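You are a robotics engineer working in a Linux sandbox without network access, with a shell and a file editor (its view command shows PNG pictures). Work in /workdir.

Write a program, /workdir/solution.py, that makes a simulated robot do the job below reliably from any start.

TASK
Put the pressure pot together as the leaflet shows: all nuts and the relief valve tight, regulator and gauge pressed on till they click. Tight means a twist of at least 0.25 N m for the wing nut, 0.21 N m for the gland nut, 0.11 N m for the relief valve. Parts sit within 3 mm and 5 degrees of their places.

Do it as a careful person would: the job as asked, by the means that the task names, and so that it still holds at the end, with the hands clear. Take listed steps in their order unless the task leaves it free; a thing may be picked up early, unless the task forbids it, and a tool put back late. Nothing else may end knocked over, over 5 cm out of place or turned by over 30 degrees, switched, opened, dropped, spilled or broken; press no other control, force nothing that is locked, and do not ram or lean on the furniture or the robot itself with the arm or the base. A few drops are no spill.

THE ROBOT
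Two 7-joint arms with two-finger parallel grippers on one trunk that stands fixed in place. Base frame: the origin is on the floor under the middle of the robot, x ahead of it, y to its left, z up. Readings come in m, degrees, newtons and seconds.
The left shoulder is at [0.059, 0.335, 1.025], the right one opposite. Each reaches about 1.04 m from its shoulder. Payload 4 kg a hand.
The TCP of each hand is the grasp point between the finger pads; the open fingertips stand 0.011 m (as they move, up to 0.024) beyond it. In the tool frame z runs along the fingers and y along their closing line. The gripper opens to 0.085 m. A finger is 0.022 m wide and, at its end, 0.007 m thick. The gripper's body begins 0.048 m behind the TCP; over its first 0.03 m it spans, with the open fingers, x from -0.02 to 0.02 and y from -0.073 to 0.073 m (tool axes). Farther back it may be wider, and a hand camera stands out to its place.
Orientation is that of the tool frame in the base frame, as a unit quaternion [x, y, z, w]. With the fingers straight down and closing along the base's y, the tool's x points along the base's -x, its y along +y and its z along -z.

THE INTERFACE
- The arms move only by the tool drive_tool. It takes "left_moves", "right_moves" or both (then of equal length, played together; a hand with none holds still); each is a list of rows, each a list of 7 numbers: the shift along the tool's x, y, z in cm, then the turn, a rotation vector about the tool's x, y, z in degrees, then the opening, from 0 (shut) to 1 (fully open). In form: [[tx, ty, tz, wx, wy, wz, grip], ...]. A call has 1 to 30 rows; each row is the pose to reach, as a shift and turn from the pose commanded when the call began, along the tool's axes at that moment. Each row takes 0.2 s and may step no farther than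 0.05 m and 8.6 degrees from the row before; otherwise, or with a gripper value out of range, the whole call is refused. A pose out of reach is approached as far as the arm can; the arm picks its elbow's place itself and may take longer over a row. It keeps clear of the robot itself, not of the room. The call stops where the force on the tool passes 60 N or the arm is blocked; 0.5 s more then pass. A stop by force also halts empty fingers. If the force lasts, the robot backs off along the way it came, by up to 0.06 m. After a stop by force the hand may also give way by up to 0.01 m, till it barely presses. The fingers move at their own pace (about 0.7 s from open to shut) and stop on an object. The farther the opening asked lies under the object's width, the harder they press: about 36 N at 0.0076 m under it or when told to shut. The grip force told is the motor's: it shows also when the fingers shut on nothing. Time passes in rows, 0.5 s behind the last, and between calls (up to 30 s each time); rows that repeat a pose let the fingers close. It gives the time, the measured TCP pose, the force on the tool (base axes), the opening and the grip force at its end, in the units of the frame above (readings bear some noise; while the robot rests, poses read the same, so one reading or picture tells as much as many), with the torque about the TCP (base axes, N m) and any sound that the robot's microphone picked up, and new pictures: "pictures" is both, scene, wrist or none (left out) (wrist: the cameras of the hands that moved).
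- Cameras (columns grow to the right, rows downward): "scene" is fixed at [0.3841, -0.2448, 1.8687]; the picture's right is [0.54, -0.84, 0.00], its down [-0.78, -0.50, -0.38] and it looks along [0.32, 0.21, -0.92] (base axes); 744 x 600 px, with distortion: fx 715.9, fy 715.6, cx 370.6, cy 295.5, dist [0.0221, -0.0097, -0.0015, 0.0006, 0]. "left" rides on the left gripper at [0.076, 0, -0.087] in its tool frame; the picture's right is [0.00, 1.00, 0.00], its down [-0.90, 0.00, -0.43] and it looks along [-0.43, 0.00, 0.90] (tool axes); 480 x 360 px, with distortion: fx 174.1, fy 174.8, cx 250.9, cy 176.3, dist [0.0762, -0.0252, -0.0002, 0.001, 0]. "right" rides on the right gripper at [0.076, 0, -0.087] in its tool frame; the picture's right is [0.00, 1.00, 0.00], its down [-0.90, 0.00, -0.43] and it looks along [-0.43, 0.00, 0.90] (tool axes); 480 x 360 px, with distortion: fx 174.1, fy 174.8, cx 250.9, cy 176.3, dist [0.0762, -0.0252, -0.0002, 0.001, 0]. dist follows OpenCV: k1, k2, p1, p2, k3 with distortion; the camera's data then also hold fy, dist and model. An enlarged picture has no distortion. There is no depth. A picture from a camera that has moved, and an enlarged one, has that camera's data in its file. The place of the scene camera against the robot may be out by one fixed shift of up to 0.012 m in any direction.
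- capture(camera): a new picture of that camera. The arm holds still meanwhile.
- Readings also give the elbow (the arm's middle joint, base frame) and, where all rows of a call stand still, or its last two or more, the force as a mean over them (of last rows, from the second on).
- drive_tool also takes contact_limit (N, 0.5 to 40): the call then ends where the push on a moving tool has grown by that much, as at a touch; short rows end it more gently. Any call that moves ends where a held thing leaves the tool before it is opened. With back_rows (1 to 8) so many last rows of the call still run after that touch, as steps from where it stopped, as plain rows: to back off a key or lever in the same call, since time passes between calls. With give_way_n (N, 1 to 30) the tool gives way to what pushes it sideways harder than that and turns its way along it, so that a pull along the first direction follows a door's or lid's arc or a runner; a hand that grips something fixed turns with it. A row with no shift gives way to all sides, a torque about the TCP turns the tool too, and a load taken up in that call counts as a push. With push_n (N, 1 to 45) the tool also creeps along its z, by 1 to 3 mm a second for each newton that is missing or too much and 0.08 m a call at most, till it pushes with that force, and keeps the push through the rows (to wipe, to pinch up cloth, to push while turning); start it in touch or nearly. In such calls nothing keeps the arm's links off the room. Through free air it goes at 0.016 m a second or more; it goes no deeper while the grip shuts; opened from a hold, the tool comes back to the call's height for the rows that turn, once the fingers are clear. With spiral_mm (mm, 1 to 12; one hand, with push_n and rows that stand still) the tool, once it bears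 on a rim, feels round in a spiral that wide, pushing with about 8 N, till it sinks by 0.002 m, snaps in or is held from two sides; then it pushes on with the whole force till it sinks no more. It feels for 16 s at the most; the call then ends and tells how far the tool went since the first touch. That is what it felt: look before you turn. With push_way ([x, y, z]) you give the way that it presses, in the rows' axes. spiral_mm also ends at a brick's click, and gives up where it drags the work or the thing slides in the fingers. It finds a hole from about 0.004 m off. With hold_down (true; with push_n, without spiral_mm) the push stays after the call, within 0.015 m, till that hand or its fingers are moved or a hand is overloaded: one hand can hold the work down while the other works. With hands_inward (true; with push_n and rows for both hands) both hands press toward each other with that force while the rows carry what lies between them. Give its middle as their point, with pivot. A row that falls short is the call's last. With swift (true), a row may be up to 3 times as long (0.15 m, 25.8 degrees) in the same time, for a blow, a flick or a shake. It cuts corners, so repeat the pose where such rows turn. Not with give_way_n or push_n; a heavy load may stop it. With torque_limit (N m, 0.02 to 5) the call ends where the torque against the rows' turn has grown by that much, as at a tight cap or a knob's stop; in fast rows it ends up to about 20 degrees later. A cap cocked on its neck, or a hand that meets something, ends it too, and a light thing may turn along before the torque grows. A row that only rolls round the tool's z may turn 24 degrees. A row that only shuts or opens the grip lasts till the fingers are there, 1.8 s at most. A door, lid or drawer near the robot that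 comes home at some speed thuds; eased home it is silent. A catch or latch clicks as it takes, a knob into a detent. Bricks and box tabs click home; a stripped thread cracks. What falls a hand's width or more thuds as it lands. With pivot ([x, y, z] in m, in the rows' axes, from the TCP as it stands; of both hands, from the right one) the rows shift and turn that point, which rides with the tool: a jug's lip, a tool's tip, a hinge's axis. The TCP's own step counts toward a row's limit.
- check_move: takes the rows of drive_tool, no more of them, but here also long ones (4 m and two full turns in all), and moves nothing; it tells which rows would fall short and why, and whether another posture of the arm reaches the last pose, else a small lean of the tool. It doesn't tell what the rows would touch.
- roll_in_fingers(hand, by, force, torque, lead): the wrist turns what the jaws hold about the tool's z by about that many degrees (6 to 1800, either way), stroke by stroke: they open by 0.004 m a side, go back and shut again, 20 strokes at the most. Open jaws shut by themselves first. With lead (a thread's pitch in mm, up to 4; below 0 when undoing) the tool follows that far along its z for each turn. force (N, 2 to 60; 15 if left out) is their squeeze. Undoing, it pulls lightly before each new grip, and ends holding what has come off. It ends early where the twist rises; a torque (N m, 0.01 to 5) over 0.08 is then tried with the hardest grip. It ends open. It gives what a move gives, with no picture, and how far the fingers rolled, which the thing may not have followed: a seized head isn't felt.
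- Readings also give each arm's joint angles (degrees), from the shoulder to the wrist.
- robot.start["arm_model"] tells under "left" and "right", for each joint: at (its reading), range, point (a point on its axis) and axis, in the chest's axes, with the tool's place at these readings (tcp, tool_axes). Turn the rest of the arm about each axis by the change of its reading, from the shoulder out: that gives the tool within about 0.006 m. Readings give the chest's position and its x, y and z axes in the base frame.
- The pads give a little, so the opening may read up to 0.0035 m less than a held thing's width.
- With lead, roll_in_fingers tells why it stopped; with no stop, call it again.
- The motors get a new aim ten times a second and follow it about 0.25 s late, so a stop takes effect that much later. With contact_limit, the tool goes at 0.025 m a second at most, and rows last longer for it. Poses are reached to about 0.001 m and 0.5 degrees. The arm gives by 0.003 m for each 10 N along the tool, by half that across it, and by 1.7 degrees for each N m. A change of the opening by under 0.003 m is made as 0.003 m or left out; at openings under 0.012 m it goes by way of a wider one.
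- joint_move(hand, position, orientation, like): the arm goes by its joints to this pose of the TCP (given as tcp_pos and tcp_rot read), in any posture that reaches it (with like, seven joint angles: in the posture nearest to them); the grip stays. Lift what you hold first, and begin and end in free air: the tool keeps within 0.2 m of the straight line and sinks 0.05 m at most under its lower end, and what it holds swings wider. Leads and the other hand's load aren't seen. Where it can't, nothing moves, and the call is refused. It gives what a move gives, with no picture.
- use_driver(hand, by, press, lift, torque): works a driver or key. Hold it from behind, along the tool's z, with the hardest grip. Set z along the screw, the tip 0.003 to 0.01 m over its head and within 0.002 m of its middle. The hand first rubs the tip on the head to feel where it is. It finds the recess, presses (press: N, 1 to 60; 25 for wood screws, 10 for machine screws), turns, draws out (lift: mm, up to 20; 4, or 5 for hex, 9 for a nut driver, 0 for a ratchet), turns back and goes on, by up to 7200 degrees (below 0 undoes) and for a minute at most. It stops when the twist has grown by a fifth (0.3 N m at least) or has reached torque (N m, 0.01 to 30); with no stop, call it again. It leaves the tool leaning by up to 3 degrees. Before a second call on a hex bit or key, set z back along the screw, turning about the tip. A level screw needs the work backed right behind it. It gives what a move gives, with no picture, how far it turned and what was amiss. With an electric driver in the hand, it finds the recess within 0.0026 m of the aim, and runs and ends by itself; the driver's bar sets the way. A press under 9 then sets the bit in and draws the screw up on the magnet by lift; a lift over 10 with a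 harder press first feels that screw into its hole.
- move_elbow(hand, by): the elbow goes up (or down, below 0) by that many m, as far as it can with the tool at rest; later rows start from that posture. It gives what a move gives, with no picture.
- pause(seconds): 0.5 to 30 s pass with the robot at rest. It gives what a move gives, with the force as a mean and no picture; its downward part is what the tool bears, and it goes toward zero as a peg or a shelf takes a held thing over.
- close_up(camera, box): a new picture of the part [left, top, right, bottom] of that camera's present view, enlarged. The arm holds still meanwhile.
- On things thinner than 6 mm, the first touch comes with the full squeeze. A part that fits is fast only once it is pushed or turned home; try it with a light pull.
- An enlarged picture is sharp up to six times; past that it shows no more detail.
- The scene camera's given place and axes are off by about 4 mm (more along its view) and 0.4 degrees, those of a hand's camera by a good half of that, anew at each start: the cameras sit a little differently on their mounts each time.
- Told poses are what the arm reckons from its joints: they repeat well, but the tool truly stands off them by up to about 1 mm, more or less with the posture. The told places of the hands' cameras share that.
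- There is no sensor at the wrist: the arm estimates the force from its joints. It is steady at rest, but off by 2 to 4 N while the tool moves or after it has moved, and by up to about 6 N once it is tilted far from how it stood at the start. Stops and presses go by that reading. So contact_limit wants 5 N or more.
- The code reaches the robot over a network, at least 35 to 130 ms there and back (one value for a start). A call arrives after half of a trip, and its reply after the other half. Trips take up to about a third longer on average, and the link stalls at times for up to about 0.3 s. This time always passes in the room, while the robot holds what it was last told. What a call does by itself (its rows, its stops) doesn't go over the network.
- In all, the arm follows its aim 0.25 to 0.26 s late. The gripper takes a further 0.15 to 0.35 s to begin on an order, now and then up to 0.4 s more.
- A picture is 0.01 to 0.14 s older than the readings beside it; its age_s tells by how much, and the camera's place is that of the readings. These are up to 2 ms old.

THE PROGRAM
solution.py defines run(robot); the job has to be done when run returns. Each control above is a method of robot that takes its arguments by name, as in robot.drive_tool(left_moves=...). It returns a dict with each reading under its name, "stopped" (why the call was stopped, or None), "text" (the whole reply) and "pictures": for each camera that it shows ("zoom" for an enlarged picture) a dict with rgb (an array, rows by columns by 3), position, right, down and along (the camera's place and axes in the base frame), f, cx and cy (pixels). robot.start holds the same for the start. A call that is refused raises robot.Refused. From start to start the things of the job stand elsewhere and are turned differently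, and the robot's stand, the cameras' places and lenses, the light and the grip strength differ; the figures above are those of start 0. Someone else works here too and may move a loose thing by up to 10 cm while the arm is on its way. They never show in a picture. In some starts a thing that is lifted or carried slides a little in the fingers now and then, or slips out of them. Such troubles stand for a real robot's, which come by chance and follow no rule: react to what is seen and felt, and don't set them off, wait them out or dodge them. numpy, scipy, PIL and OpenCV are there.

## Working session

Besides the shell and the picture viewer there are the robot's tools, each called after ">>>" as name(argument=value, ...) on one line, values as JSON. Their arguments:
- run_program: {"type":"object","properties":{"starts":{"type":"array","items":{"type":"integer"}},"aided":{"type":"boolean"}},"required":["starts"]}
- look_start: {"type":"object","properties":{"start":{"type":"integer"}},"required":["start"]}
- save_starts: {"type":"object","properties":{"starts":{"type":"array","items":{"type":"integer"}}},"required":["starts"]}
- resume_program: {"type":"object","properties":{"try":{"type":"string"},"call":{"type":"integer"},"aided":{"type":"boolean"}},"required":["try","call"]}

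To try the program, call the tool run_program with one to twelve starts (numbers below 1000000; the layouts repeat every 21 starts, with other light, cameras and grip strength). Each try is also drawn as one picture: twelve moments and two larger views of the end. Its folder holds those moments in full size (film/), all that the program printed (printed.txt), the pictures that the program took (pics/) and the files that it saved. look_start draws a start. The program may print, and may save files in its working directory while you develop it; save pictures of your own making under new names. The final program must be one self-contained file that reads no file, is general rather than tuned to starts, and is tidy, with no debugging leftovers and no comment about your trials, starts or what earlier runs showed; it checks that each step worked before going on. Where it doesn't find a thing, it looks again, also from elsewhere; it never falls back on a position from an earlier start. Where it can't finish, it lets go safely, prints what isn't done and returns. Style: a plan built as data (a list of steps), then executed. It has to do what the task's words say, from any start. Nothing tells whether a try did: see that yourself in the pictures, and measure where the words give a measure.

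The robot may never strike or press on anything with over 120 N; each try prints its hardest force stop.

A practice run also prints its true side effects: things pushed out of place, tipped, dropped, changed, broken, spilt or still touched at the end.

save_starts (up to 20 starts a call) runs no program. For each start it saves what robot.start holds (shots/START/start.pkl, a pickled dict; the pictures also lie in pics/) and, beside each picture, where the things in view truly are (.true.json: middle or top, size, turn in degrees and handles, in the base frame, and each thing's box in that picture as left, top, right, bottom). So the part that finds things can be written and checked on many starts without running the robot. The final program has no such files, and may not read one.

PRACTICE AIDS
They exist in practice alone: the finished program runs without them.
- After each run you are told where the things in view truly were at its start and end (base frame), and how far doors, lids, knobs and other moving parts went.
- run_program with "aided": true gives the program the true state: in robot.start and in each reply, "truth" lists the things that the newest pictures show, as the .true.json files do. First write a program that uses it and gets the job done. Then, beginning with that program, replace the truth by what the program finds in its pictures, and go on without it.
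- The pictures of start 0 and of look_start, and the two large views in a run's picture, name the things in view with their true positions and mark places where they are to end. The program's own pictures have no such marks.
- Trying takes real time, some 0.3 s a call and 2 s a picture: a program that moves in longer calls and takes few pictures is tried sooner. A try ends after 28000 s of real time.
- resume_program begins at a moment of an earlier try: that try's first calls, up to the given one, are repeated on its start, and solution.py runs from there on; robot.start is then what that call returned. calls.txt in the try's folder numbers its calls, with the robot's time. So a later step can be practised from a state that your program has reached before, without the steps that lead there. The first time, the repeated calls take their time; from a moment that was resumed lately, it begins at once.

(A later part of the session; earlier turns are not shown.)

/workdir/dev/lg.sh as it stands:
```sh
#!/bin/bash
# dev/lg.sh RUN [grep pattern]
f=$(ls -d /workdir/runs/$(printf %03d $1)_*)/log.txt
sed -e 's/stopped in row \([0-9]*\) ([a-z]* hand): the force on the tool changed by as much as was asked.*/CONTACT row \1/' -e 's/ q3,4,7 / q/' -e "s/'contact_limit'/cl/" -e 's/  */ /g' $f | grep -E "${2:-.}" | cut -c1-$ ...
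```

```bash
cd /workdir; dev/lg.sh 15 . 330 | tail -n +24 | sed -e 's/, (\[0.6[23].*//' -e 's/doubt.*//'
```

```text
 #24 t288 r n23 [552.5 55.1 887.1] yaw-58.9 ln0.2 F [ 0.2 -0.5 0. ] M [0.1 0.04 0.18] gap46.1/0 q[-0. 57. 83.] 
 #25 t290 r n1 [552.6 55.3 887.5] yaw-58.9 ln0.1 F [-0.6 -0.1 0.1] M [ 0.01 -0.03 0.13] gap16.7/34 q[-0. 57. 83.] 
 #26 t296 r n23{'torque_limit': 0.35} [552.3 55.6 886.9] yaw120.9 ln0.3 F [-1.5 -3.2 2.5] M [0.18 0.19 0.01] gap16.7/34 q[ 38. 58. -80.] 
 z [ 0.4509 -0.785 6.5612] aim [ 0.3716 -0.0687 6.0602]
 #27 t297 r n1 [552.3 55.6 886.9] yaw120.8 ln0.3 F [ 1.3 -0.7 0.5] M [0.21 0.18 0. ] gap46.1/0 q[ 38. 58. -80.] 
 #28 t303 r n23 [552.6 55.3 886.8] yaw-59.0 ln0.1 F [ 0.7 2. -0.2] M [-0.32 0.11 0.03] gap46.1/0 q[-2. 57. 82.] 
 fit6 wing nut (552.3 56.4 860.7) yaw 32.3 tilt 0.1 q0.88 n143 d [0. 0.7 0.2] 
 TRUE wing nut [([0.552, 0.055, 0.87], -58.0, 0, [0.86, 0.88])
 #30 t305 r n1 [552.8 55.3 886. ] yaw-59.1 ln0.1 F [1.1 1.7 0.2] M [-0.17 0.17 0.03] gap16.7/34 q[-2. 57. 82.] 
 #31 t311 r n23{'torque_limit': 0.35} [552.5 55.6 885.4] yaw120.9 ln0.4 F [-0.8 -1.6 1. ] M [-0.08 0.14 0.09] gap16.7/34 q[ 38. 58. -80.] 
 z [ 0.7227 -0.7652 5.0618] aim [ 0.3716 -0.0687 5.0602]
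 #32 t312 r n1 [553. 56.7 885.4] yaw120.9 ln0.4 F [1.3 0.5 0. ] M [-0.05 0.08 -0.05] gap46.1/0 q[ 38. 58. -81.] 
 #33 t317 r n23 [552.8 55.6 885.6] yaw-58.8 ln0.1 F [ 0.6 -0.5 0.2] M [0.12 0.17 0.11] gap46.1/0 q[-2. 57. 82.] 
 #34 t318 r n1 [552.9 55.3 885.4] yaw-58.9 ln0.1 F [ 0.3 0. -0.1] M [0.04 0.15 0.12] gap16.7/34 q[-2. 57. 82.] 
 #35 t324 r n23{'torque_limit': 0.35} [552.3 56. 885. ] yaw120.8 ln0.4 F [0.5 0.4 0. ] M [-0.18 0.11 0.05] gap16.7/34 q[ 38. 58. -81.] 
 z [ 0.5219 -0.3657 4.6618] aim [ 0.3716 -0.0687 4.0602]
 #36 t325 r n1 [552.6 56.7 884.1] yaw120.8 ln0.4 F [ 2.4 0.9 -1.5] M [-0.08 0.18 0.02] gap46.1/0 q[ 38. 58. -81.] 
 #37 t330 r n23 [552.5 55.7 884.6] yaw-59.0 ln0.3 F [ 1.4 -1.1 -1. ] M [0.21 0.18 0.1 ] gap46.1/0 q[-2. 57. 82.] 
 fit7 wing nut (552.4 56.4 859.3) yaw 32.5 tilt 0.4 q0.87 n142 d [0.1 0.2 1. ] 
 TRUE wing nut [([0.552, 0.055, 0.869], -58.0, 0, [0.859, 0.879])
 #39 t332 r n1 [552.3 55.7 884.4] yaw-59.1 ln0.3 F [ 0.7 -1.2 -1.1] M [0.2 0.17 0.08] gap16.7/34 q[-2. 57. 82.] 
 #40 t337 r n23{'torque_limit': 0.35} [552.6 55.6 883.8] yaw120.9 ln0.3 F [ 1.7 -2.6 1.5] M [-0.07 0.3 0.08] gap16.7/34 q[ 38. 58. -80.] 
 z [ 0.8487 -0.7193 3.4614] aim [ 0.3716 -0.0687 3.0602]
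 #41 t339 r n1 [552.6 55.6 883.7] yaw121.0 ln0.5 F [ 1.7 0.1 -0.9] M [-0.03 0.25 0.01] gap46.1/0 q[ 38. 59. -80.] 
 #42 t344 r n23 [553. 55.1 882.4] yaw-59.0 ln0.3 F [ 0.3 -0.4 0.3] M [0.06 0.09 0.17] gap46.1/0 q[-4. 57. 82.] 
 #43 t346 r n1 [552.7 55.2 883.4] yaw-59.1 ln0.3 F [ 1.4 0. -0.2] M [0.16 0.14 0.11] gap16.7/34 q[-4. 57. 82.] 
 #44 t351 r n23{'torque_limit': 0.35} [552.4 55.9 882.6] yaw121.2 ln0.3 F [ 1. -0.9 -0.5] M [0.08 0.19 0.14] gap16.7/34 q[ 36. 58. -81.] 
 z [ 0.6505 -0.4177 2.2614] aim [ 0.3716 -0.0687 2.0602]
 #45 t352 r n1 [552.5 55.9 882.7] yaw121.3 ln0.3 F [ 1.4 -0.2 -0.7] M [0.05 0.19 0.14] gap46.1/0 q[ 36. 58. -81.] 
 #46 t357 r n23 [552.9 55.5 882.7] yaw-59.1 ln0.3 F [ 0.9 -0.8 -0.8] M [0.25 0.02 0.04] gap46.1/0 q[-2. 57. 82.] 
 fit8 wing nut (552.5 56.3 857.8) yaw 33.6 tilt 0.2 q0.88 n142 d [-0.1 0.3 1.5] 
 TRUE wing nut [([0.552, 0.056, 0.868], -56.0, 0, [0.858, 0.878])
 #48 t359 r n1 [552.7 55.5 882.4] yaw-59.2 ln0.2 F [ 0.2 -0.7 -0.9] M [ 0.2 -0.01 0.03] gap16.7/34 q[-2. 57. 82.] 
 #49 t364 r n23{'torque_limit': 0.35} [552.3 55.9 881.8] yaw120.9 ln0.3 F [0.1 0.7 0.6] M [-0.11 0.06 0.02] gap16.7/34 q[ 38. 58. -80.] 
 z [ 0.5487 -0.4193 1.4614] aim [ 0.3716 -0.0687 1.0602]
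 #50 t366 r n1 [552.4 56.4 881.3] yaw121.0 ln0.3 F [0.1 1.1 0.1] M [-0.1 0.06 0.1 ] gap46.1/0 q[ 38. 58. -80.] 
 #51 t371 r n23 [552.6 56.1 881.6] yaw-58.9 ln0.2 F [ 2.2 -0.5 0.4] M [0.14 0.24 0.03] gap46.1/0 q[-2. 57. 82.] 
 #52 t373 r n1 [552.5 55.9 881.3] yaw-59.0 ln0.0 F [ 0.5 -0.8 -0.1] M [0.13 0.07 0.06] gap16.7/34 q[-2. 57. 82.] 
 #53 t378 r n23{'torque_limit': 0.35} [552.4 55.7 880.6] yaw121.1 ln0.5 F [ 0.2 -1.2 1.8] M [-0.18 0.15 0.07] gap16.7/34 q[ 38. 58. -80.] 
 z [ 0.6438 -0.7359 0.2636] aim [ 0.3716 -0.0687 0.0602]
 #54 t380 r n1 [552.4 55.7 880.5] yaw121.0 ln0.5 F [1.6 1.3 1.4] M [-0.23 0.21 0.03] gap46.1/0 q[ 38. 58. -80.] 
 #55 t385 r n23 [552.9 55.1 880.4] yaw-58.8 ln0.3 F [ 0.9 -0.2 0.2] M [0.08 0.11 0.08] gap46.1/0 q[-2. 57. 82.] 
 fit9 wing nut (552.8 56.1 856.2) yaw 34.3 tilt 0.4 q0.89 n142 d [0.2 0.7 2.1] 
 TRUE wing nut [([0.552, 0.056, 0.866], -56.0, 0, [0.856, 0.876])
 #57 t386 r n1 [553. 55.3 880.3] yaw-58.9 ln0.3 F [1.1 0.1 0.3] M [0.09 0.06 0.07] gap16.7/34 q[-2. 57. 82.] 
 #58 t392 r n23{'torque_limit': 0.35} [552.3 56.2 879.8] yaw120.9 ln0.6 F [1.7 0.8 1.2] M [-0.17 0.3 0.03] gap16.7/33 q[ 37. 58. -81.] 
 z [ 0.5884 -0.2629 -0.535 ] aim [ 0.3716 -0.0687 -0.9398]
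 #59 t393 r n1 [552.2 56.1 879.3] yaw120.9 ln0.6 F [ 2. 0. -0.3] M [0. 0.29 0.08] gap45.5/0 q[ 37. 58. -81.] 
 #60 t398 r n23 [553.1 55.5 878.8] yaw-58.9 ln0.3 F [ 0.2 -0.6 0.1] M [0.15 0.01 0.21] gap46.1/0 q[-3. 57. 82.] 
 #61 t400 r n1 [553. 55.6 878.9] yaw-58.9 ln0.3 F [ 0.1 -0.5 0.3] M [0.14 0. 0.2 ] gap16.7/34 q[-3. 57. 82.] 
 #62 t405 r n23{'torque_limit': 0.35} [552.4 55.8 878.6] yaw121.0 ln0.3 F [ 0.3 -0.6 0. ] M [ 0.03 -0.02 0.11] gap16.7/34 q[ 36. 58. -81.] 
 z [ 0.5776 -0.5387 -1.7393] aim [ 0.3716 -0.0687 -1.9398]
 #63 t406 r n1 [552.3 55.8 878.5] yaw121.0 ln0.3 F [ 0.8 -0.1 -0.4] M [0.02 0. 0.09] gap45.5/0 q[ 36. 58. -81.] 
 #64 t412 r n23 [553. 55.3 878.6] yaw-58.9 ln0.3 F [ 2.4 -0.7 2.1] M [0.16 0.29 0.02] gap46.1/0 q[-3. 58. 82.] 
 fit10 wing nut (552.6 56.1 854.9) yaw 35.5 tilt 0.4 q0.84 n142 d [-0.2 0.4 2.6] 
 TRUE wing nut [([0.552, 0.056, 0.865], -54.0, 0, [0.855, 0.875])
 #66 t414 r n1 [552.9 55.3 878.5] yaw-59.1 ln0.3 F [ 2. -0.8 2. ] M [0.12 0.29 0.02] gap16.7/34 q[-3. 58. 82.] 
 #67 t420 r n23{'torque_limit': 0.35} [552.4 55.9 878.2] yaw121.2 ln0.3 F [ 1.3 -0.4 2.3] M [0.08 0.2 0.1 ] gap16.7/34 q[ 36. 59. -80.] 
 z [ 0.6305 -0.346 -2.1401] aim [ 0.3716 -0.0687 -2.9398]
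 #68 t421 r n1 [552.5 55.9 877. ] yaw121.2 ln0.3 F [0.9 0.6 0.8] M [-0.01 0.1 0.07] gap45.5/0 q[ 36. 59. -80.] 
 #69 t426 r n23 [552.9 55.6 877.1] yaw-58.7 ln0.1 F [0.7 0.5 0.2] M [ 0.04 -0.01 0.06] gap45.5/0 q[-2. 58. 82.] 
 #70 t428 r n1 [553. 55.8 878.6] yaw-58.8 ln0.0 F [0.1 1.2 2.5] M [-0.04 0.03 0.09] gap16.7/34 q[-2. 57. 82.] 
 #71 t433 r n23{'torque_limit': 0.35} [552.8 55.9 878.4] yaw120.8 ln0.3 F [ 1.1 -0.8 4.5] M [0.07 0.15 0.13] gap16.4/34 q[ 38. 59. -80.] 
 z [ 1.0281 -0.3482 -1.9401] aim [ 0.3716 -0.0687 -3.9398]
 #72 t434 r n1 [552.6 56. 876. ] yaw120.9 ln0.3 F [-0.1 0.5 -1.3] M [-0.08 -0.12 0.04] gap46.4/0 q[ 38. 59. -80.] 
 #73 t440 r n23 [552.8 55.8 876.4] yaw-59.0 ln0.3 F [ 2.4 1.1 -1.4] M [-0.05 0.26 0.1 ] gap46.8/0 q[-2. 58. 82.] 
 fit11 wing nut (553.0 56.3 853.8) yaw 30.0 tilt 0.4 q0.63 n140 d [0.4 0.1 3.8] 
 TRUE wing nut [([0.552, 0.056, 0.864], -47.0, 0, [0.854, 0.874])
 #75 t441 r n1 [552.9 55.9 878. ] yaw-59.0 ln0.3 F [2. 0. 2.8] M [0.07 0.31 0.05] gap16.4/34 q[-2. 58. 82.] 
 #76 t447 r n23{'torque_limit': 0.35} [553.3 56. 878. ] yaw172.4 ln0.6 F [ 2. 0.1 -1.1] M [0.02 0.17 0.09] gap17.3/34 q[ 26. 59. -34.] stopped in row 17 (right hand): the torque grew by the amount asked; the commanded pose is now the measured one
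 z [ 1.8521 0.0106 -2.3355] aim [ 1.8521 0.0106 -2.3355]
 #77 t448 r pause{'seconds': 0.5} [553.3 56. 878. ] yaw172.4 ln0.6 F [ 1.5 -0.1 -1.5] M [0.02 0.23 0.07] gap16.7/34 q[ 26. 58. -34.] 
 #78 t449 r n15{'torque_limit': 0.35} [553.1 56.1 878. ] yaw171.7 ln0.7 F [ 0.9 -0.5 -0.6] M [0.15 0.08 0.08] gap16.7/34 q[ 26. 58. -34.] stopped in row 2 (right hand): the torque grew by the amount asked; the commanded pose is now the measured one
 z [ 1.6438 -0.0019 -2.335 ] aim [ 1.6438 -0.0019 -2.335 ]
 TRUE wing nut [([0.552, 0.056, 0.864], -159.0, 0, [0.853, 0.874])]
 TRUE pot [([0.594, -0.016, 0.803], -89.0, 0, [0.74, 0.865])]
 #80 t450 r n1 [553.1 56. 878. ] yaw171.9 ln0.7 F [ 1.3 -1. -0.5] M [0.22 0.04 0.12] gap30.1/0 q[ 26. 58. -34.] 
 #81 t452 r n1 [553.2 56.1 878.1] yaw172.0 ln0.7 F [ 1.1 -0.8 -0.6] M [0.15 0.08 0.16] gap16.7/33 q[ 26. 58. -34.] 
 #82 t454 r n15{'torque_limit': 0.5} [553.3 56.3 878.1] yaw164.4 ln0.6 F [1.2 1.3 0.2] M [-0.21 0.32 0.1 ] gap16.7/34 q[ 28. 58. -41.] stopped in row 6 (right hand): the torque grew by the amount asked; the commanded pose is now the measured one
 z [ 1.6594 0.0906 -2.2382] aim [ 1.6594 0.0906 -2.2382]
 TRUE wing nut [([0.552, 0.056, 0.863], -166.0, 0, [0.853, 0.874])]
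 TRUE pot [([0.594, -0.016, 0.803], -90.0, 0, [0.74, 0.865])]
 #84 t456 r n1 [553.2 56.2 878.1] yaw163.9 ln0.6 F [1.2 1.2 0.1] M [-0.15 0.14 0. ] gap30.1/0 q[ 28. 58. -42.] 
 #85 t457 r n1 [553.2 56.3 878.3] yaw164.6 ln0.5 F [ 1.2 0. -0.3] M [ 0.11 -0.1 0.41] gap17.3/33 q[ 28. 58. -41.] 
 #86 t463 r n15{'torque_limit': 0.7} [556.4 55.2 878.3] yaw135.5 ln0.5 F [ 8.2 1.4 -1.7] M [ 0.02 -0.09 0.78] gap17.6/34 q[ 33. 58. -68.] 
 z [ 4.752 -1.1321 -2.0365] aim [ 1.4824 -0.7513 -2.2382]
 TRUE wing nut [([0.556, 0.055, 0.863], 167.0, 0, [0.853, 0.874])]
 TRUE pot [([0.583, -0.023, 0.803], -101.0, 0, [0.74, 0.866])]
 #88 t465 r n1 [556.4 55.2 878.3] yaw135.5 ln0.5 F [ 2.4 -0.5 -1.5] M [ 0.14 0.3 -0.01] gap30.4/0 q[ 33. 58. -68.] 
 #89 t466 r n1 [556.4 55.3 878.2] yaw136.1 ln0.7 F [ 2.4 -0.7 -1.3] M [0.14 0.24 0.35] gap17.3/34 q[ 33. 58. -67.] 
 #90 t471 r n15{'torque_limit': 1.0} [557.2 53.4 878.3] yaw105.7 ln0.3 F [ 7.4 1.1 -0.8] M [-0.11 -0.06 0.74] gap17.6/34 q[ 38. 58. -95.] 
 z [ 5.1795 -3.0215 -2.0397] aim [ 0.9082 -1.3918 -2.2382]
 TRUE wing nut [([0.556, 0.053, 0.863], 137.0, 0, [0.853, 0.874])]
 TRUE pot [([0.55, -0.03, 0.803], -124.0, 0, [0.74, 0.866])]
 #92 t473 r n1 [557.3 53.3 878.4] yaw105.7 ln0.3 F [ 0.4 0.8 -0.3] M [-0.15 -0.02 0.04] gap30.4/0 q[ 38. 58. -95.] 
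 #93 t474 r n1 [557.2 53.4 878.3] yaw106.4 ln0.3 F [ 0.2 1. -0.4] M [-0.12 0.01 0.4 ] gap17.3/34 q[ 38. 58. -94.] 
 #94 t478 r n15{'torque_limit': 1.5} [555.8 50.4 878.1] yaw75.0 ln0.5 F [ 6.9 -5.4 -0.4] M [0.45 0.29 0.7 ] gap17.6/33 q[ 44. 58. -123.] 
 z [ 3.5202 -6.16 -2.2367] aim [ 0.0906 -1.6594 -2.2382]
 TRUE wing nut [([0.555, 0.05, 0.863], 107.0, 0, [0.853, 0.874])]
 TRUE pot [([0.517, -0.023, 0.803], -148.0, 0, [0.74, 0.866])]
 #96 t480 r n1 [555.8 50.3 878.1] yaw75.0 ln0.7 F [ 1.1 -0.2 -0.9] M [0.02 0.19 0.06] gap30.4/0 q[ 44. 58. -123.] 
 #97 t481 r n1 [556. 50.2 878. ] yaw75.8 ln0.7 F [ 1.7 -1.4 -0.9] M [ 0.04 -0.11 0.48] gap17.3/34 q[ 44. 58. -122.] 
 #98 t483 r n1 [555.6 50.6 877.8] yaw74.8 ln0.7 F [ 0.9 -0.1 -0.9] M [0.12 0.09 0.01] gap46.1/0 q[ 44. 58. -123.] 
```

```bash
cd /workdir && wc -l src/*.py dev/*.py
```

```text
   77 src/10_head.py
  143 src/20_shapes.py
  214 src/30_vision.py
  209 src/40_hand.py
   34 src/45_world.py
   61 src/50_plan.py
  243 src/60_job.py
    9 dev/b1.py
   79 dev/base.py
   32 dev/base0.py
   39 dev/dbg.py
   11 dev/fits.py
  103 dev/lib.py
   14 dev/sheet.py
   69 dev/v0.py
   20 dev/x1.py
 1357 total
```

```bash
cd /workdir && cat src/10_head.py src/20_shapes.py
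```

```text
"""Puts the pressure pot together as its leaflet shows."""
from dataclasses import dataclass, field
from functools import lru_cache

import cv2
import numpy as np
from scipy.ndimage import gaussian_filter1d, map_coordinates
from scipy.spatial.transform import Rotation

MM = 0.001
UP = np.array([0.0, 0.0, 1.0])
BALL = np.vstack([np.eye(3), -np.eye(3)])
BENCH = 0.74


# ---------------------------------------------------------------- poses

def unit(v):
    v = np.asarray(v, float)
    return v / np.maximum(np.linalg.norm(v, axis=-1, keepdims=True), 1e-12)


def turn(axis, degrees):
    return Rotation.from_rotvec(np.asarray(axis, float) * degrees, degrees=True).as_matrix()


def heading(v):
    return float(np.degrees(np.arctan2(v[1], v[0])))


def toward(degrees):
    return np.array([np.cos(np.radians(degrees)), np.sin(np.radians(degrees)), 0.0])


def wrap(degrees, period=360.0):
    return (degrees + period / 2) % period - period / 2


def flat(v):
    """The length of a vector as seen from above."""
    return float(np.hypot(v[0], v[1]))


class Pose:
    """A frame: its origin p and its axes R (columns)."""

    def __init__(self, p=(0, 0, 0), R=None):
        self.p = np.array(p, float)
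        self.R = np.eye(3) if R is None else np.array(R, float)

    @staticmethod
    def upright(p, yaw=0.0):
        return Pose(p, turn(UP, yaw))

    def __matmul__(self, other):
        return Pose(self(other.p), self.R @ other.R)

    def __call__(self, points):
        return np.asarray(points, float) @ self.R.T + self.p

    def inverse(self):
        return Pose(-self.R.T @ self.p, self.R.T)

    def shifted(self, by):
        return Pose(self.p + by, self.R)

    def turned(self, R):
        return Pose(self.p, R @ self.R)

    @property
    def yaw(self):
        return heading(self.R[:, 0])

    @property
    def tilt(self):
        return float(np.degrees(np.arccos(np.clip(self.R[2, 2], -1, 1))))


# ---------------------------------------------------------------- what the parts look like
# Sizes are in mm, from the middle of a part's underside. An edge names the cue (a colour
# measure) that steps across it, whether the cue is higher (+1) or lower (-1) inside, or either
# (0), and the side of the part on which a camera sees it.

LIGHT, RED, BLUE, BRASS = range(4)
ALL, NEAR, FAR = 0, 1, -1


def edge_rows(points, along, outward, cue, sign, side):
    n = len(points)
    return np.column_stack([points * MM, unit(along), unit(outward), np.tile([cue, sign, side], (n, 1))])


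def ring(z, r, cue, sign, side=ALL, at=(0, 0), n=None):
    n = n or int(np.clip(5 * r, 24, 120))
    a = (np.arange(n) + 0.5) * 2 * np.pi / n
    out = np.column_stack([np.cos(a), np.sin(a), 0 * a])
    return edge_rows(out * r + [*at, z], np.cross(UP, out), out, cue, sign, side)


def line(a, b, outward, cue, sign, side=ALL, n=6):
    a, b = np.array(a, float), np.array(b, float)
    points = a + (b - a) * ((np.arange(n) + 0.5) / n)[:, None]
    return edge_rows(points, np.tile(b - a, (n, 1)), np.tile(outward, (n, 1)), cue, sign, side)


def drum(z0, z1, r, cue, sign, at=(0, 0)):
    """The outline of an upright cylinder."""
    return np.vstack([ring(z1, r, cue, sign, FAR, at), ring(z0, r, cue, sign, NEAR, at)])


def bore(z0, z1, r, cue, sign, at=(0, 0)):
    """The outline of what shows through a hole."""
    return np.vstack([ring(z1, r, cue, sign, NEAR, at), ring(z0, r, cue, sign, FAR, at)])


def hexagon(z0, z1, r, at):
    rows = []
    for a in range(0, 360, 60):
        p, q = (toward(b) * r + [*at, 0] for b in (a, a + 60))
        p, q = p + 0.1 * (q - p), q + 0.1 * (p - q)
        for z, side in ((z1, FAR), (z0, NEAR)):
            rows.append(line(p + UP * z, q + UP * z, toward(a + 30), BRASS, 1, side, 5))
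    return np.vstack(rows)


def wings():
    corners = [(15, 4), (19, 14), (15, 19.7), (10, 18)]
    rows = []
    for s in (1, -1):
        for (r0, z0), (r1, z1) in zip(corners, corners[1:]):
            for x in (2, -2):
                rows.append(line((x, s * r0, z0), (x, s * r1, z1), (x, 0, 0), LIGHT, 0, n=5))
    return np.vstack(rows)


@dataclass
class Shape:
    body: np.ndarray                     # edges that look the same however the part is turned
    solids: list                         # upright cylinders (x, y, r, z0, z1)
    marks: np.ndarray = None             # edges that tell how it is turned
    flanks: list = field(default_factory=list)   # (x, y, r, z0, z1, cue, sign): sides of cylinders
    period: float = 360.0

    def __post_init__(self):
        self.solids = np.array(self.solids, float).reshape(-1, 5) * MM
        self.radius = float(max(np.hypot(x, y) + r for x, y, r, _, _ in self.solids))
        self.height = float(self.solids[:, 4].max())

    def near(self, at, radius):
        """The same part with only the marks round one spot."""
        return Shape(self.marks[np.hypot(*(self.marks[:, :2] / MM - at[:2]).T) < radius], self.solids / MM)


STUDS = [tuple(toward(a)[:2] * 83) for a in (0, 120, -120)]
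PIN, VALVE_PORT, REGULATOR_PORT, GAUGE_PORT = (-86.4, 0), (-45, 0), (24, 38), (24, -38)
PORTS = (VALVE_PORT, REGULATOR_PORT, GAUGE_PORT)
NEEDLE = toward(135)
ACROSS_NEEDLE = np.cross(UP, NEEDLE)
STUD_TIPS = [ring(125.5, 2.95, LIGHT, 0, at=at) for at in STUDS]
LID_RIM = np.vstack([ring(6, 95.2, LIGHT, 1, FAR, n=160), ring(0.5, 95.7, LIGHT, 1, NEAR)])
LID_MARKS = np.vstack([ring(6, 8, RED, 1, at=PIN), ring(33.3, 5.4, LIGHT, -1), ring(34, 6.2, LIGHT, -1)]
                      + [hexagon(6, 14, 10.4, at) for at in PORTS])
LID_SOLIDS = [(0, 0, 95.2, 0, 6), (0, 0, 13, 6, 25), (0, 0, 10, 25, 33.3), (*VALVE_PORT, 5, 14, 23.5),
              (*REGULATOR_PORT, 5.7, 14, 27), (*GAUGE_PORT, 4, 14, 27)] + [(*at, 9, 6, 14) for at in PORTS]
POT_SOLIDS = [(0, 0, 65, 0, 94), (0, 0, 95, 94, 100), (*PIN, 3, 100, 111.3)] + [(*at, 4, 100, 123) for at in STUDS]
LID_SEAT = 104


def raised(edges, z):
    return edges + np.eye(edges.shape[1])[2] * z * MM


SHAPES = {
    "pot": Shape(
        np.vstack([ring(100, 95.05, LIGHT, 1, FAR, n=160), ring(94.5, 95.7, LIGHT, 1, NEAR)]), POT_SOLIDS,
        np.vstack([drum(100, 111.3, 3, RED, 1, PIN)] + STUD_TIPS), [(*PIN, 3, 101, 110.5, RED, 1)]),
    "liner": Shape(
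        np.vstack([ring(95, 61.1, LIGHT, 1, FAR), ring(95, 59.2, LIGHT, -1), ring(95, 61.1, LIGHT, 0, NEAR)]),
        [(0, 0, 60.5, 0, 95)]),
    "gasket": Shape(
        np.vstack([drum(0.3, 3.7, 76.3, RED, 1), bore(0.3, 3.7, 66, RED, -1)]),
        [(*(toward(a)[:2] * 71), 5, 0, 4) for a in range(0, 360, 10)]),
    "lid": Shape(
        LID_RIM, LID_SOLIDS, np.vstack([LID_MARKS] + [ring(6, 4.5, LIGHT, -1, at=at) for at in STUDS])),
    "closed pot": Shape(
        raised(ring(6, 95.2, LIGHT, 1, FAR, n=160), LID_SEAT),
        POT_SOLIDS + [(x, y, r, z0 + LID_SEAT, z1 + LID_SEAT) for x, y, r, z0, z1 in LID_SOLIDS],
        np.vstack([raised(LID_MARKS, LID_SEAT)] + STUD_TIPS)),
    "washer": Shape(
        np.vstack([drum(0.3, 3.4, 10.93, LIGHT, -1), ring(3.4, 4.38, LIGHT, 1, NEAR)]), [(0, 0, 11, 0, 4)]),
    "wing nut": Shape(
        np.vstack([ring(10.3, 4.31, LIGHT, -1, n=48), ring(11, 7.9, LIGHT, 0)]),
        [(0, 0, 8.5, 0, 10.4)] + [(0, y, 2.2, 4, 19) for y in (-17, -14, -11, 11, 14, 17)],
        wings(), period=180.0),
    "tube": Shape(
        np.vstack([ring(152, 2.93, LIGHT, -1, n=36), ring(152, 4.5, LIGHT, 1, n=36), ring(150.1, 5.96, LIGHT, 0, FAR),
                   ring(126.2, 8.8, LIGHT, 0), ring(121.8, 8.6, LIGHT, 0, NEAR)]),
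        [(0, 0, 5, 0, 122), (0, 0, 8.8, 122, 126), (0, 0, 6, 126, 150.5), (0, 0, 4.5, 150.5, 152)],
        flanks=[(0, 0, 6, 130, 149, LIGHT, 0), (0, 0, 5, 3, 115, LIGHT, 0)]),
    "gland nut": Shape(
        np.vstack([ring(15.3, 7.15, LIGHT, -1, n=48), ring(15.3, 14.93, LIGHT, 0),
                   ring(15.1, 15.3, BRASS, 1, FAR), ring(0.6, 15.5, BRASS, 1, NEAR)]), [(0, 0, 15.5, 0, 15.3)]),
    "valve": Shape(
        np.vstack([ring(33.9, 7.54, RED, 1, FAR), ring(26.6, 6.7, RED, 1, NEAR), ring(22, 9.92, BRASS, 1, FAR),
                   ring(0.7, 10, BRASS, 1, NEAR)]),
        [(0, 0, 10, 0, 22), (0, 0, 7.5, 27, 34), (0, 0, 6, 22, 36)],
        flanks=[(0, 0, 10, 2, 21, BRASS, 1), (0, 0, 7.5, 28, 33, RED, 1)]),
    "regulator": Shape(
        np.vstack([ring(58, 11, LIGHT, 1), ring(55.6, 13.2, BLUE, 1, FAR), ring(40.5, 13.9, BLUE, 1, NEAR),
                   ring(18.8, 14.87, LIGHT, -1, NEAR)]),
        [(0, 0, 11, 0, 18), (0, 0, 15, 18, 39), (0, 0, 13.3, 39, 56), (0, 0, 11, 56, 58), (0, 23, 4, 24, 32)],
        np.vstack([line((x, 17, 28), (x, 27, 28), (x, 0, 0), BRASS, -1, n=10) for x in (4.4, -4.4)]
                  + [line((-3, 28, 29), (3, 28, 29), (0, 1, 0), BRASS, -1)]),
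        [(0, 0, 14, 42, 54, BLUE, 1), (0, 0, 15, 20, 37, LIGHT, -1)]),
    "gauge": Shape(
        np.vstack([ring(37.3, 17.97, LIGHT, 1), drum(20, 36, 20.4, LIGHT, -1)]),
        [(0, 0, 11, 0, 19), (0, 0, 20.5, 19, 36)],
        np.vstack([line(NEEDLE * 3 + side * 0.45 + UP * 37.3, NEEDLE * 13 + side * 0.45 + UP * 37.3, side, LIGHT, -1, n=14)
                   for side in (ACROSS_NEEDLE, -ACROSS_NEEDLE)])),
}
```

```bash
cd /workdir && cat src/30_vision.py
```

```text
# ---------------------------------------------------------------- finding parts in pictures

class View:
    """A picture with its camera. `mount` corrects the camera's told place (shift, turn; own axes).
    `hidden(points, eye)` tells which points the hand and its load cover."""

    def __init__(self, picture, mount=np.zeros(6), hidden=None):
        u, _, vt = np.linalg.svd(np.array([picture[k] for k in ("right", "down", "along")]))
        self.told = Pose(picture["position"], (u @ vt).T)
        self.remount(mount)
        self.f = np.array([picture["f"], picture.get("fy", picture["f"])])
        self.centre = np.array([picture["cx"], picture["cy"]])
        self.dist = picture.get("dist")
        self.hidden = hidden
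        self.rgb = picture["rgb"]
        r, g, b = np.moveaxis(self.rgb.astype(np.float32), 2, 0)
        self.cues = [np.log(r + g + b + 40) / 2, (r - g) / (r + g + 30), (b - r) / (b + r + 30), (g - b) / (g + b + 30)]
        self.size = np.array(r.shape[::-1])

    def remount(self, mount):
        self.mount = mount
        self.camera = self.told @ Pose(mount[:3], Rotation.from_rotvec(mount[3:]).as_matrix())
        self.eye = self.camera.p

    def project(self, points):
        q = (points - self.eye) @ self.camera.R
        xy = q[..., :2] / np.maximum(q[..., 2:], 1e-3)
        if self.dist is not None:
            k1, k2, p1, p2, _ = self.dist
            x, y = xy[..., 0], xy[..., 1]
            rr = np.minimum(x * x + y * y, 3.5)
            radial = 1 + k1 * rr + k2 * rr * rr
            xy = np.stack([x * radial + 2 * p1 * x * y + p2 * (rr + 2 * x * x),
                           y * radial + p1 * (rr + 2 * y * y) + 2 * p2 * x * y], -1)
        return xy * self.f + self.centre

    def shows(self, points, margin=3):
        uv = self.project(points)
        return np.all((uv > margin) & (uv < self.size - 1 - margin), -1)

    def pixel(self, point):
        """The width of a pixel at that point."""
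        return float((point - self.eye) @ self.camera.R[:, 2] / self.f[0])


def behind(solids, points, eye, slack):
    """Which points are covered by upright cylinders, grown by `slack`."""
    x, y, r, z0, z1 = solids.T[:, :, None]
    ray = eye - points
    rise = np.where(np.abs(ray[:, 2]) < 1e-9, 1e-9, ray[:, 2])
    a, b = (z0 - slack - points[:, 2]) / rise, (z1 + slack - points[:, 2]) / rise
    first, last = np.maximum(np.minimum(a, b), 0), np.minimum(np.maximum(a, b), 1)
    dx, dy = points[:, 0] - x, points[:, 1] - y
    t = np.clip(-(dx * ray[:, 0] + dy * ray[:, 1]) / (ray[:, 0] ** 2 + ray[:, 1] ** 2 + 1e-12), first, last)
    return np.any((first < last) & (np.hypot(dx + t * ray[:, 0], dy + t * ray[:, 1]) < r + slack), 0)


def facing_edges(shape, eye, marks=True, flanks=True):
    """The edges that a part shows to an eye, both in the part's own frame."""
    rows = [shape.body] + ([shape.marks] if marks and shape.marks is not None else [])
    for x, y, r, z0, z1, cue, sign in shape.flanks if flanks else []:
        sight = (eye / MM - [x, y, 0]) * [1, 1, 0]
        if flat(sight) > 2 * r:
            for s in (1, -1):
                out = toward(heading(sight) + s * np.degrees(np.arccos(r / flat(sight))))
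                rows.append(line(out * r + [x, y, z0], out * r + [x, y, z1], out, cue, sign, n=int(4 + (z1 - z0) / 3)))
    edges = np.vstack(rows)
    facing = np.sum(unit(eye - edges[:, :3]) * edges[:, 6:9], 1)
    edges = edges[(edges[:, 11] == ALL) | (edges[:, 11] * facing > 0)]
    return edges[~behind(shape.solids, edges[:, :3], eye, -0.7 * MM)]


def seen_edges(view, shape, pose):
    """The edges of a part at that pose that lie in the picture and aren't covered."""
    edges = facing_edges(shape, pose.inverse()(view.eye))
    points = pose(edges[:, :3])
    keep = view.shows(points)
    if view.hidden:
        keep &= ~view.hidden(points, view.eye)
    return edges[keep]


def steps_across(view, edges, pose, reach):
    """How sharply each edge's cue steps, up to `reach` pixels to both sides of where it should lie.
    Gives the pixels, their normals, the offsets tried and the steps (edges by offsets)."""
    uv = view.project(pose(edges[:, :3]))
    along = unit(view.project(pose(edges[:, :3] + 1e-4 * edges[:, 3:6])) - uv)
    normal = along[:, ::-1] * [1, -1]
    normal *= np.sign(np.sum(normal * (view.project(pose(edges[:, :3] + 1e-4 * edges[:, 6:9])) - uv), 1))[:, None]
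    offsets = np.arange(-np.ceil(reach) - 3, np.ceil(reach) + 3.1, 0.5)
    at = uv[:, None, None] + offsets[:, None, None] * normal[:, None, None] \
        + np.array([-1.5, 0, 1.5])[:, None] * along[:, None, None]
    profile = np.zeros((len(edges), len(offsets)))
    for cue in np.unique(edges[:, 9]):
        own = edges[:, 9] == cue
        profile[own] = map_coordinates(view.cues[int(cue)], [at[own, ..., 1], at[own, ..., 0]],
                                       order=1, mode="nearest").mean(2)
    step = -2 * gaussian_filter1d(profile, 1.5, axis=1, order=1)
    step = np.where(edges[:, 10:11] == 0, np.abs(step), step * edges[:, 10:11])
    return uv, normal, offsets[5:-5], step[:, 5:-5]


FAINT = 0.012        # the step per pixel of a cue below which an edge hardly counts


def scan(view, shape, middle, radius, step=None, count=1):
    """The likeliest places of an upright part within `radius` of `middle`, as (score, position)."""
    step = step or max(view.pixel(middle + UP * shape.height), radius / 150, shape.radius / 60)
    edges = facing_edges(shape, view.eye - middle, marks=False, flanks=False)
    n, rim = int(np.ceil(radius / step)), int(shape.radius / step) + 3
    span = np.arange(-n - rim, n + rim + 1) * step
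    ground = np.stack([*np.meshgrid(span, span), np.zeros((len(span),) * 2)], -1) + middle
    blur = max(0.6, 0.5 * step / view.pixel(middle))
    total, shown = np.zeros((2, 2 * n + 1, 2 * n + 1), np.float32)
    for z, cue in {(e[2], e[9]) for e in edges}:
        level = ground + UP * z
        uv = view.project(level).astype(np.float32)
        valid = view.shows(level)
        if view.hidden:
            coarse = level[::4, ::4]
            covered = view.hidden(coarse.reshape(-1, 3), view.eye).reshape(coarse.shape[:2])
            valid &= ~np.kron(covered, np.ones((4, 4), bool))[:len(span), :len(span)]
        plan = cv2.remap(cv2.GaussianBlur(view.cues[int(cue)], (0, 0), blur), uv[..., 0], uv[..., 1],
                         cv2.INTER_LINEAR, borderMode=cv2.BORDER_REPLICATE)
        gx, gy = cv2.Sobel(plan, -1, 1, 0) / -8, cv2.Sobel(plan, -1, 0, 1) / -8
        norm = valid / np.sqrt(gx * gx + gy * gy + FAINT ** 2)
        gx, gy = gx * norm, gy * norm
        for e in edges[(edges[:, 2] == z) & (edges[:, 9] == cue)]:
            col, row = np.round(e[:2] / step).astype(int) + rim
            window = np.s_[row:row + 2 * n + 1, col:col + 2 * n + 1]
            match = gx[window] * e[6] + gy[window] * e[7]
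            total += match * np.abs(match) * e[10] if e[10] else match * match - 0.15
            shown += valid[window]
    score = total / np.maximum(shown, 0.45 * max(len(edges), 1))
    found = []
    for _ in range(count):
        row, col = np.unravel_index(np.argmax(score), score.shape)
        found.append((float(score[row, col]), ground[row + rim, col + rim].copy()))
        cv2.circle(score, (int(col), int(row)), int(shape.radius / step), -1, -1)
    return found


def find_yaw(view, shape, position, slack=1.5):
    """How an upright part at that place is turned."""
    marks = Shape(shape.marks, shape.solids / MM)
    reach = np.hypot(*shape.marks[:, :2].T).max()
    best = (-1.0, 0.0)
    for yaw in np.arange(0, shape.period, np.clip(np.degrees(1.5 * view.pixel(position) / reach), 1, 3)):
        pose = Pose.upright(position, yaw)
        edges = seen_edges(view, marks, pose)
        if len(edges) > 3:
            _, _, offsets, step = steps_across(view, edges, pose, slack)
            step = np.maximum((step * np.exp(-0.25 * (offsets / slack) ** 2)).max(1), 0)
            best = max(best, (float(np.sum(step / (step + 3 * FAINT)) / (len(edges) + 5)), yaw))
    return wrap(best[1], shape.period)


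@dataclass
class Sighting:
    pose: Pose
    quality: float       # the share of the expected edges that lie where they should
    edges: int
    doubt: np.ndarray    # how far off it may still be, along and about the axes of the fit


ON_BENCH = (0.02, 0.02, 0.001, 0, 0, 0.1)


def edge_misses(view, edges, pose, reach, axes):
    """For each edge: how far (pixels) the picture has it off; how that changes as the part moves
    along and about `axes` and the camera on its mount; how clear it is; and a pixel's width."""
    points = pose(edges[:, :3])
    pixel = view.pixel(points.mean(0))
    pixels = max(2.0, reach / pixel)
    uv, normal, offsets, step = steps_across(view, edges, pose, pixels)
    crest = (step[:, 1:-1] >= step[:, :-2]) & (step[:, 1:-1] > step[:, 2:])
    i = 1 + np.argmax(step[:, 1:-1] * crest * np.exp(-0.5 * (offsets[1:-1] / pixels) ** 2), 1)
    k = np.arange(len(i))
    a, b, c = step[k, i - 1], step[k, i], step[k, i + 1]
    miss = offsets[i] + 0.25 * np.clip((a - c) / np.minimum(a - 2 * b + c, -1e-9), -1, 1)
    b = np.maximum(b, 0) * crest[k, i - 1]
    pull = np.stack([np.sum((view.project(points + 1e-6 * e) - uv) * normal, 1) / 1e-6 for e in np.eye(3)], 1)
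    slopes = np.hstack([pull @ axes, np.cross(points - pose.p, pull) @ axes,
                        -pull @ view.camera.R, -np.cross(points - view.eye, pull) @ view.camera.R])
    return miss, slopes, b * b / (b * b + FAINT ** 2), np.full(len(b), pixel)


def fit(views, shape, pose, play=ON_BENCH, axes=np.eye(3), reach=3 * MM, mount_play=None):
    """Refines a pose on the part's edges. `play` tells how far it may be off along and about
    `axes` (m and radians; 0 holds it). With `mount_play` it refines the views' mount as well."""
    play = np.r_[play, mount_play or np.zeros(6)]
    x, now = np.zeros(12), pose
    for share in (1, 0.7, 0.45, 0.3, 0.15, 0.1):
        seen = [(view, seen_edges(view, shape, now)) for view in views]
        count = sum(len(edges) for _, edges in seen)
        if count < 15:
            return Sighting(pose, 0.0, count, play[:6])
        miss, slopes, clear, pixel = map(np.concatenate, zip(*(
            edge_misses(view, edges, now, share * reach, axes) for view, edges in seen if len(edges))))
        spread = np.maximum(0.7, max(0.15 * MM, 0.3 * share * reach) / pixel)
        slopes, left = slopes * play, miss
        for _ in range(4):
            weight = 0.16 * clear / (spread ** 2 + left ** 2)
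            stiffness = slopes.T @ (slopes * weight[:, None]) + np.eye(12)
            dx = np.linalg.solve(stiffness, slopes.T @ (weight * miss) - x)
            left = miss - slopes @ dx
        x = x + dx
        shift, swing, mount = np.split(x * play, (3, 6))
        now = Pose(pose.p + axes @ shift, Rotation.from_rotvec(axes @ swing).as_matrix() @ pose.R)
        for view in views if mount_play else []:
            view.remount(mount)
    quality = float(np.mean(clear * np.exp(-0.125 * (left / np.minimum(spread, 1.2)) ** 2)))
    return Sighting(now, quality, count, (np.sqrt(np.diag(np.linalg.inv(stiffness))) * play)[:6])
```

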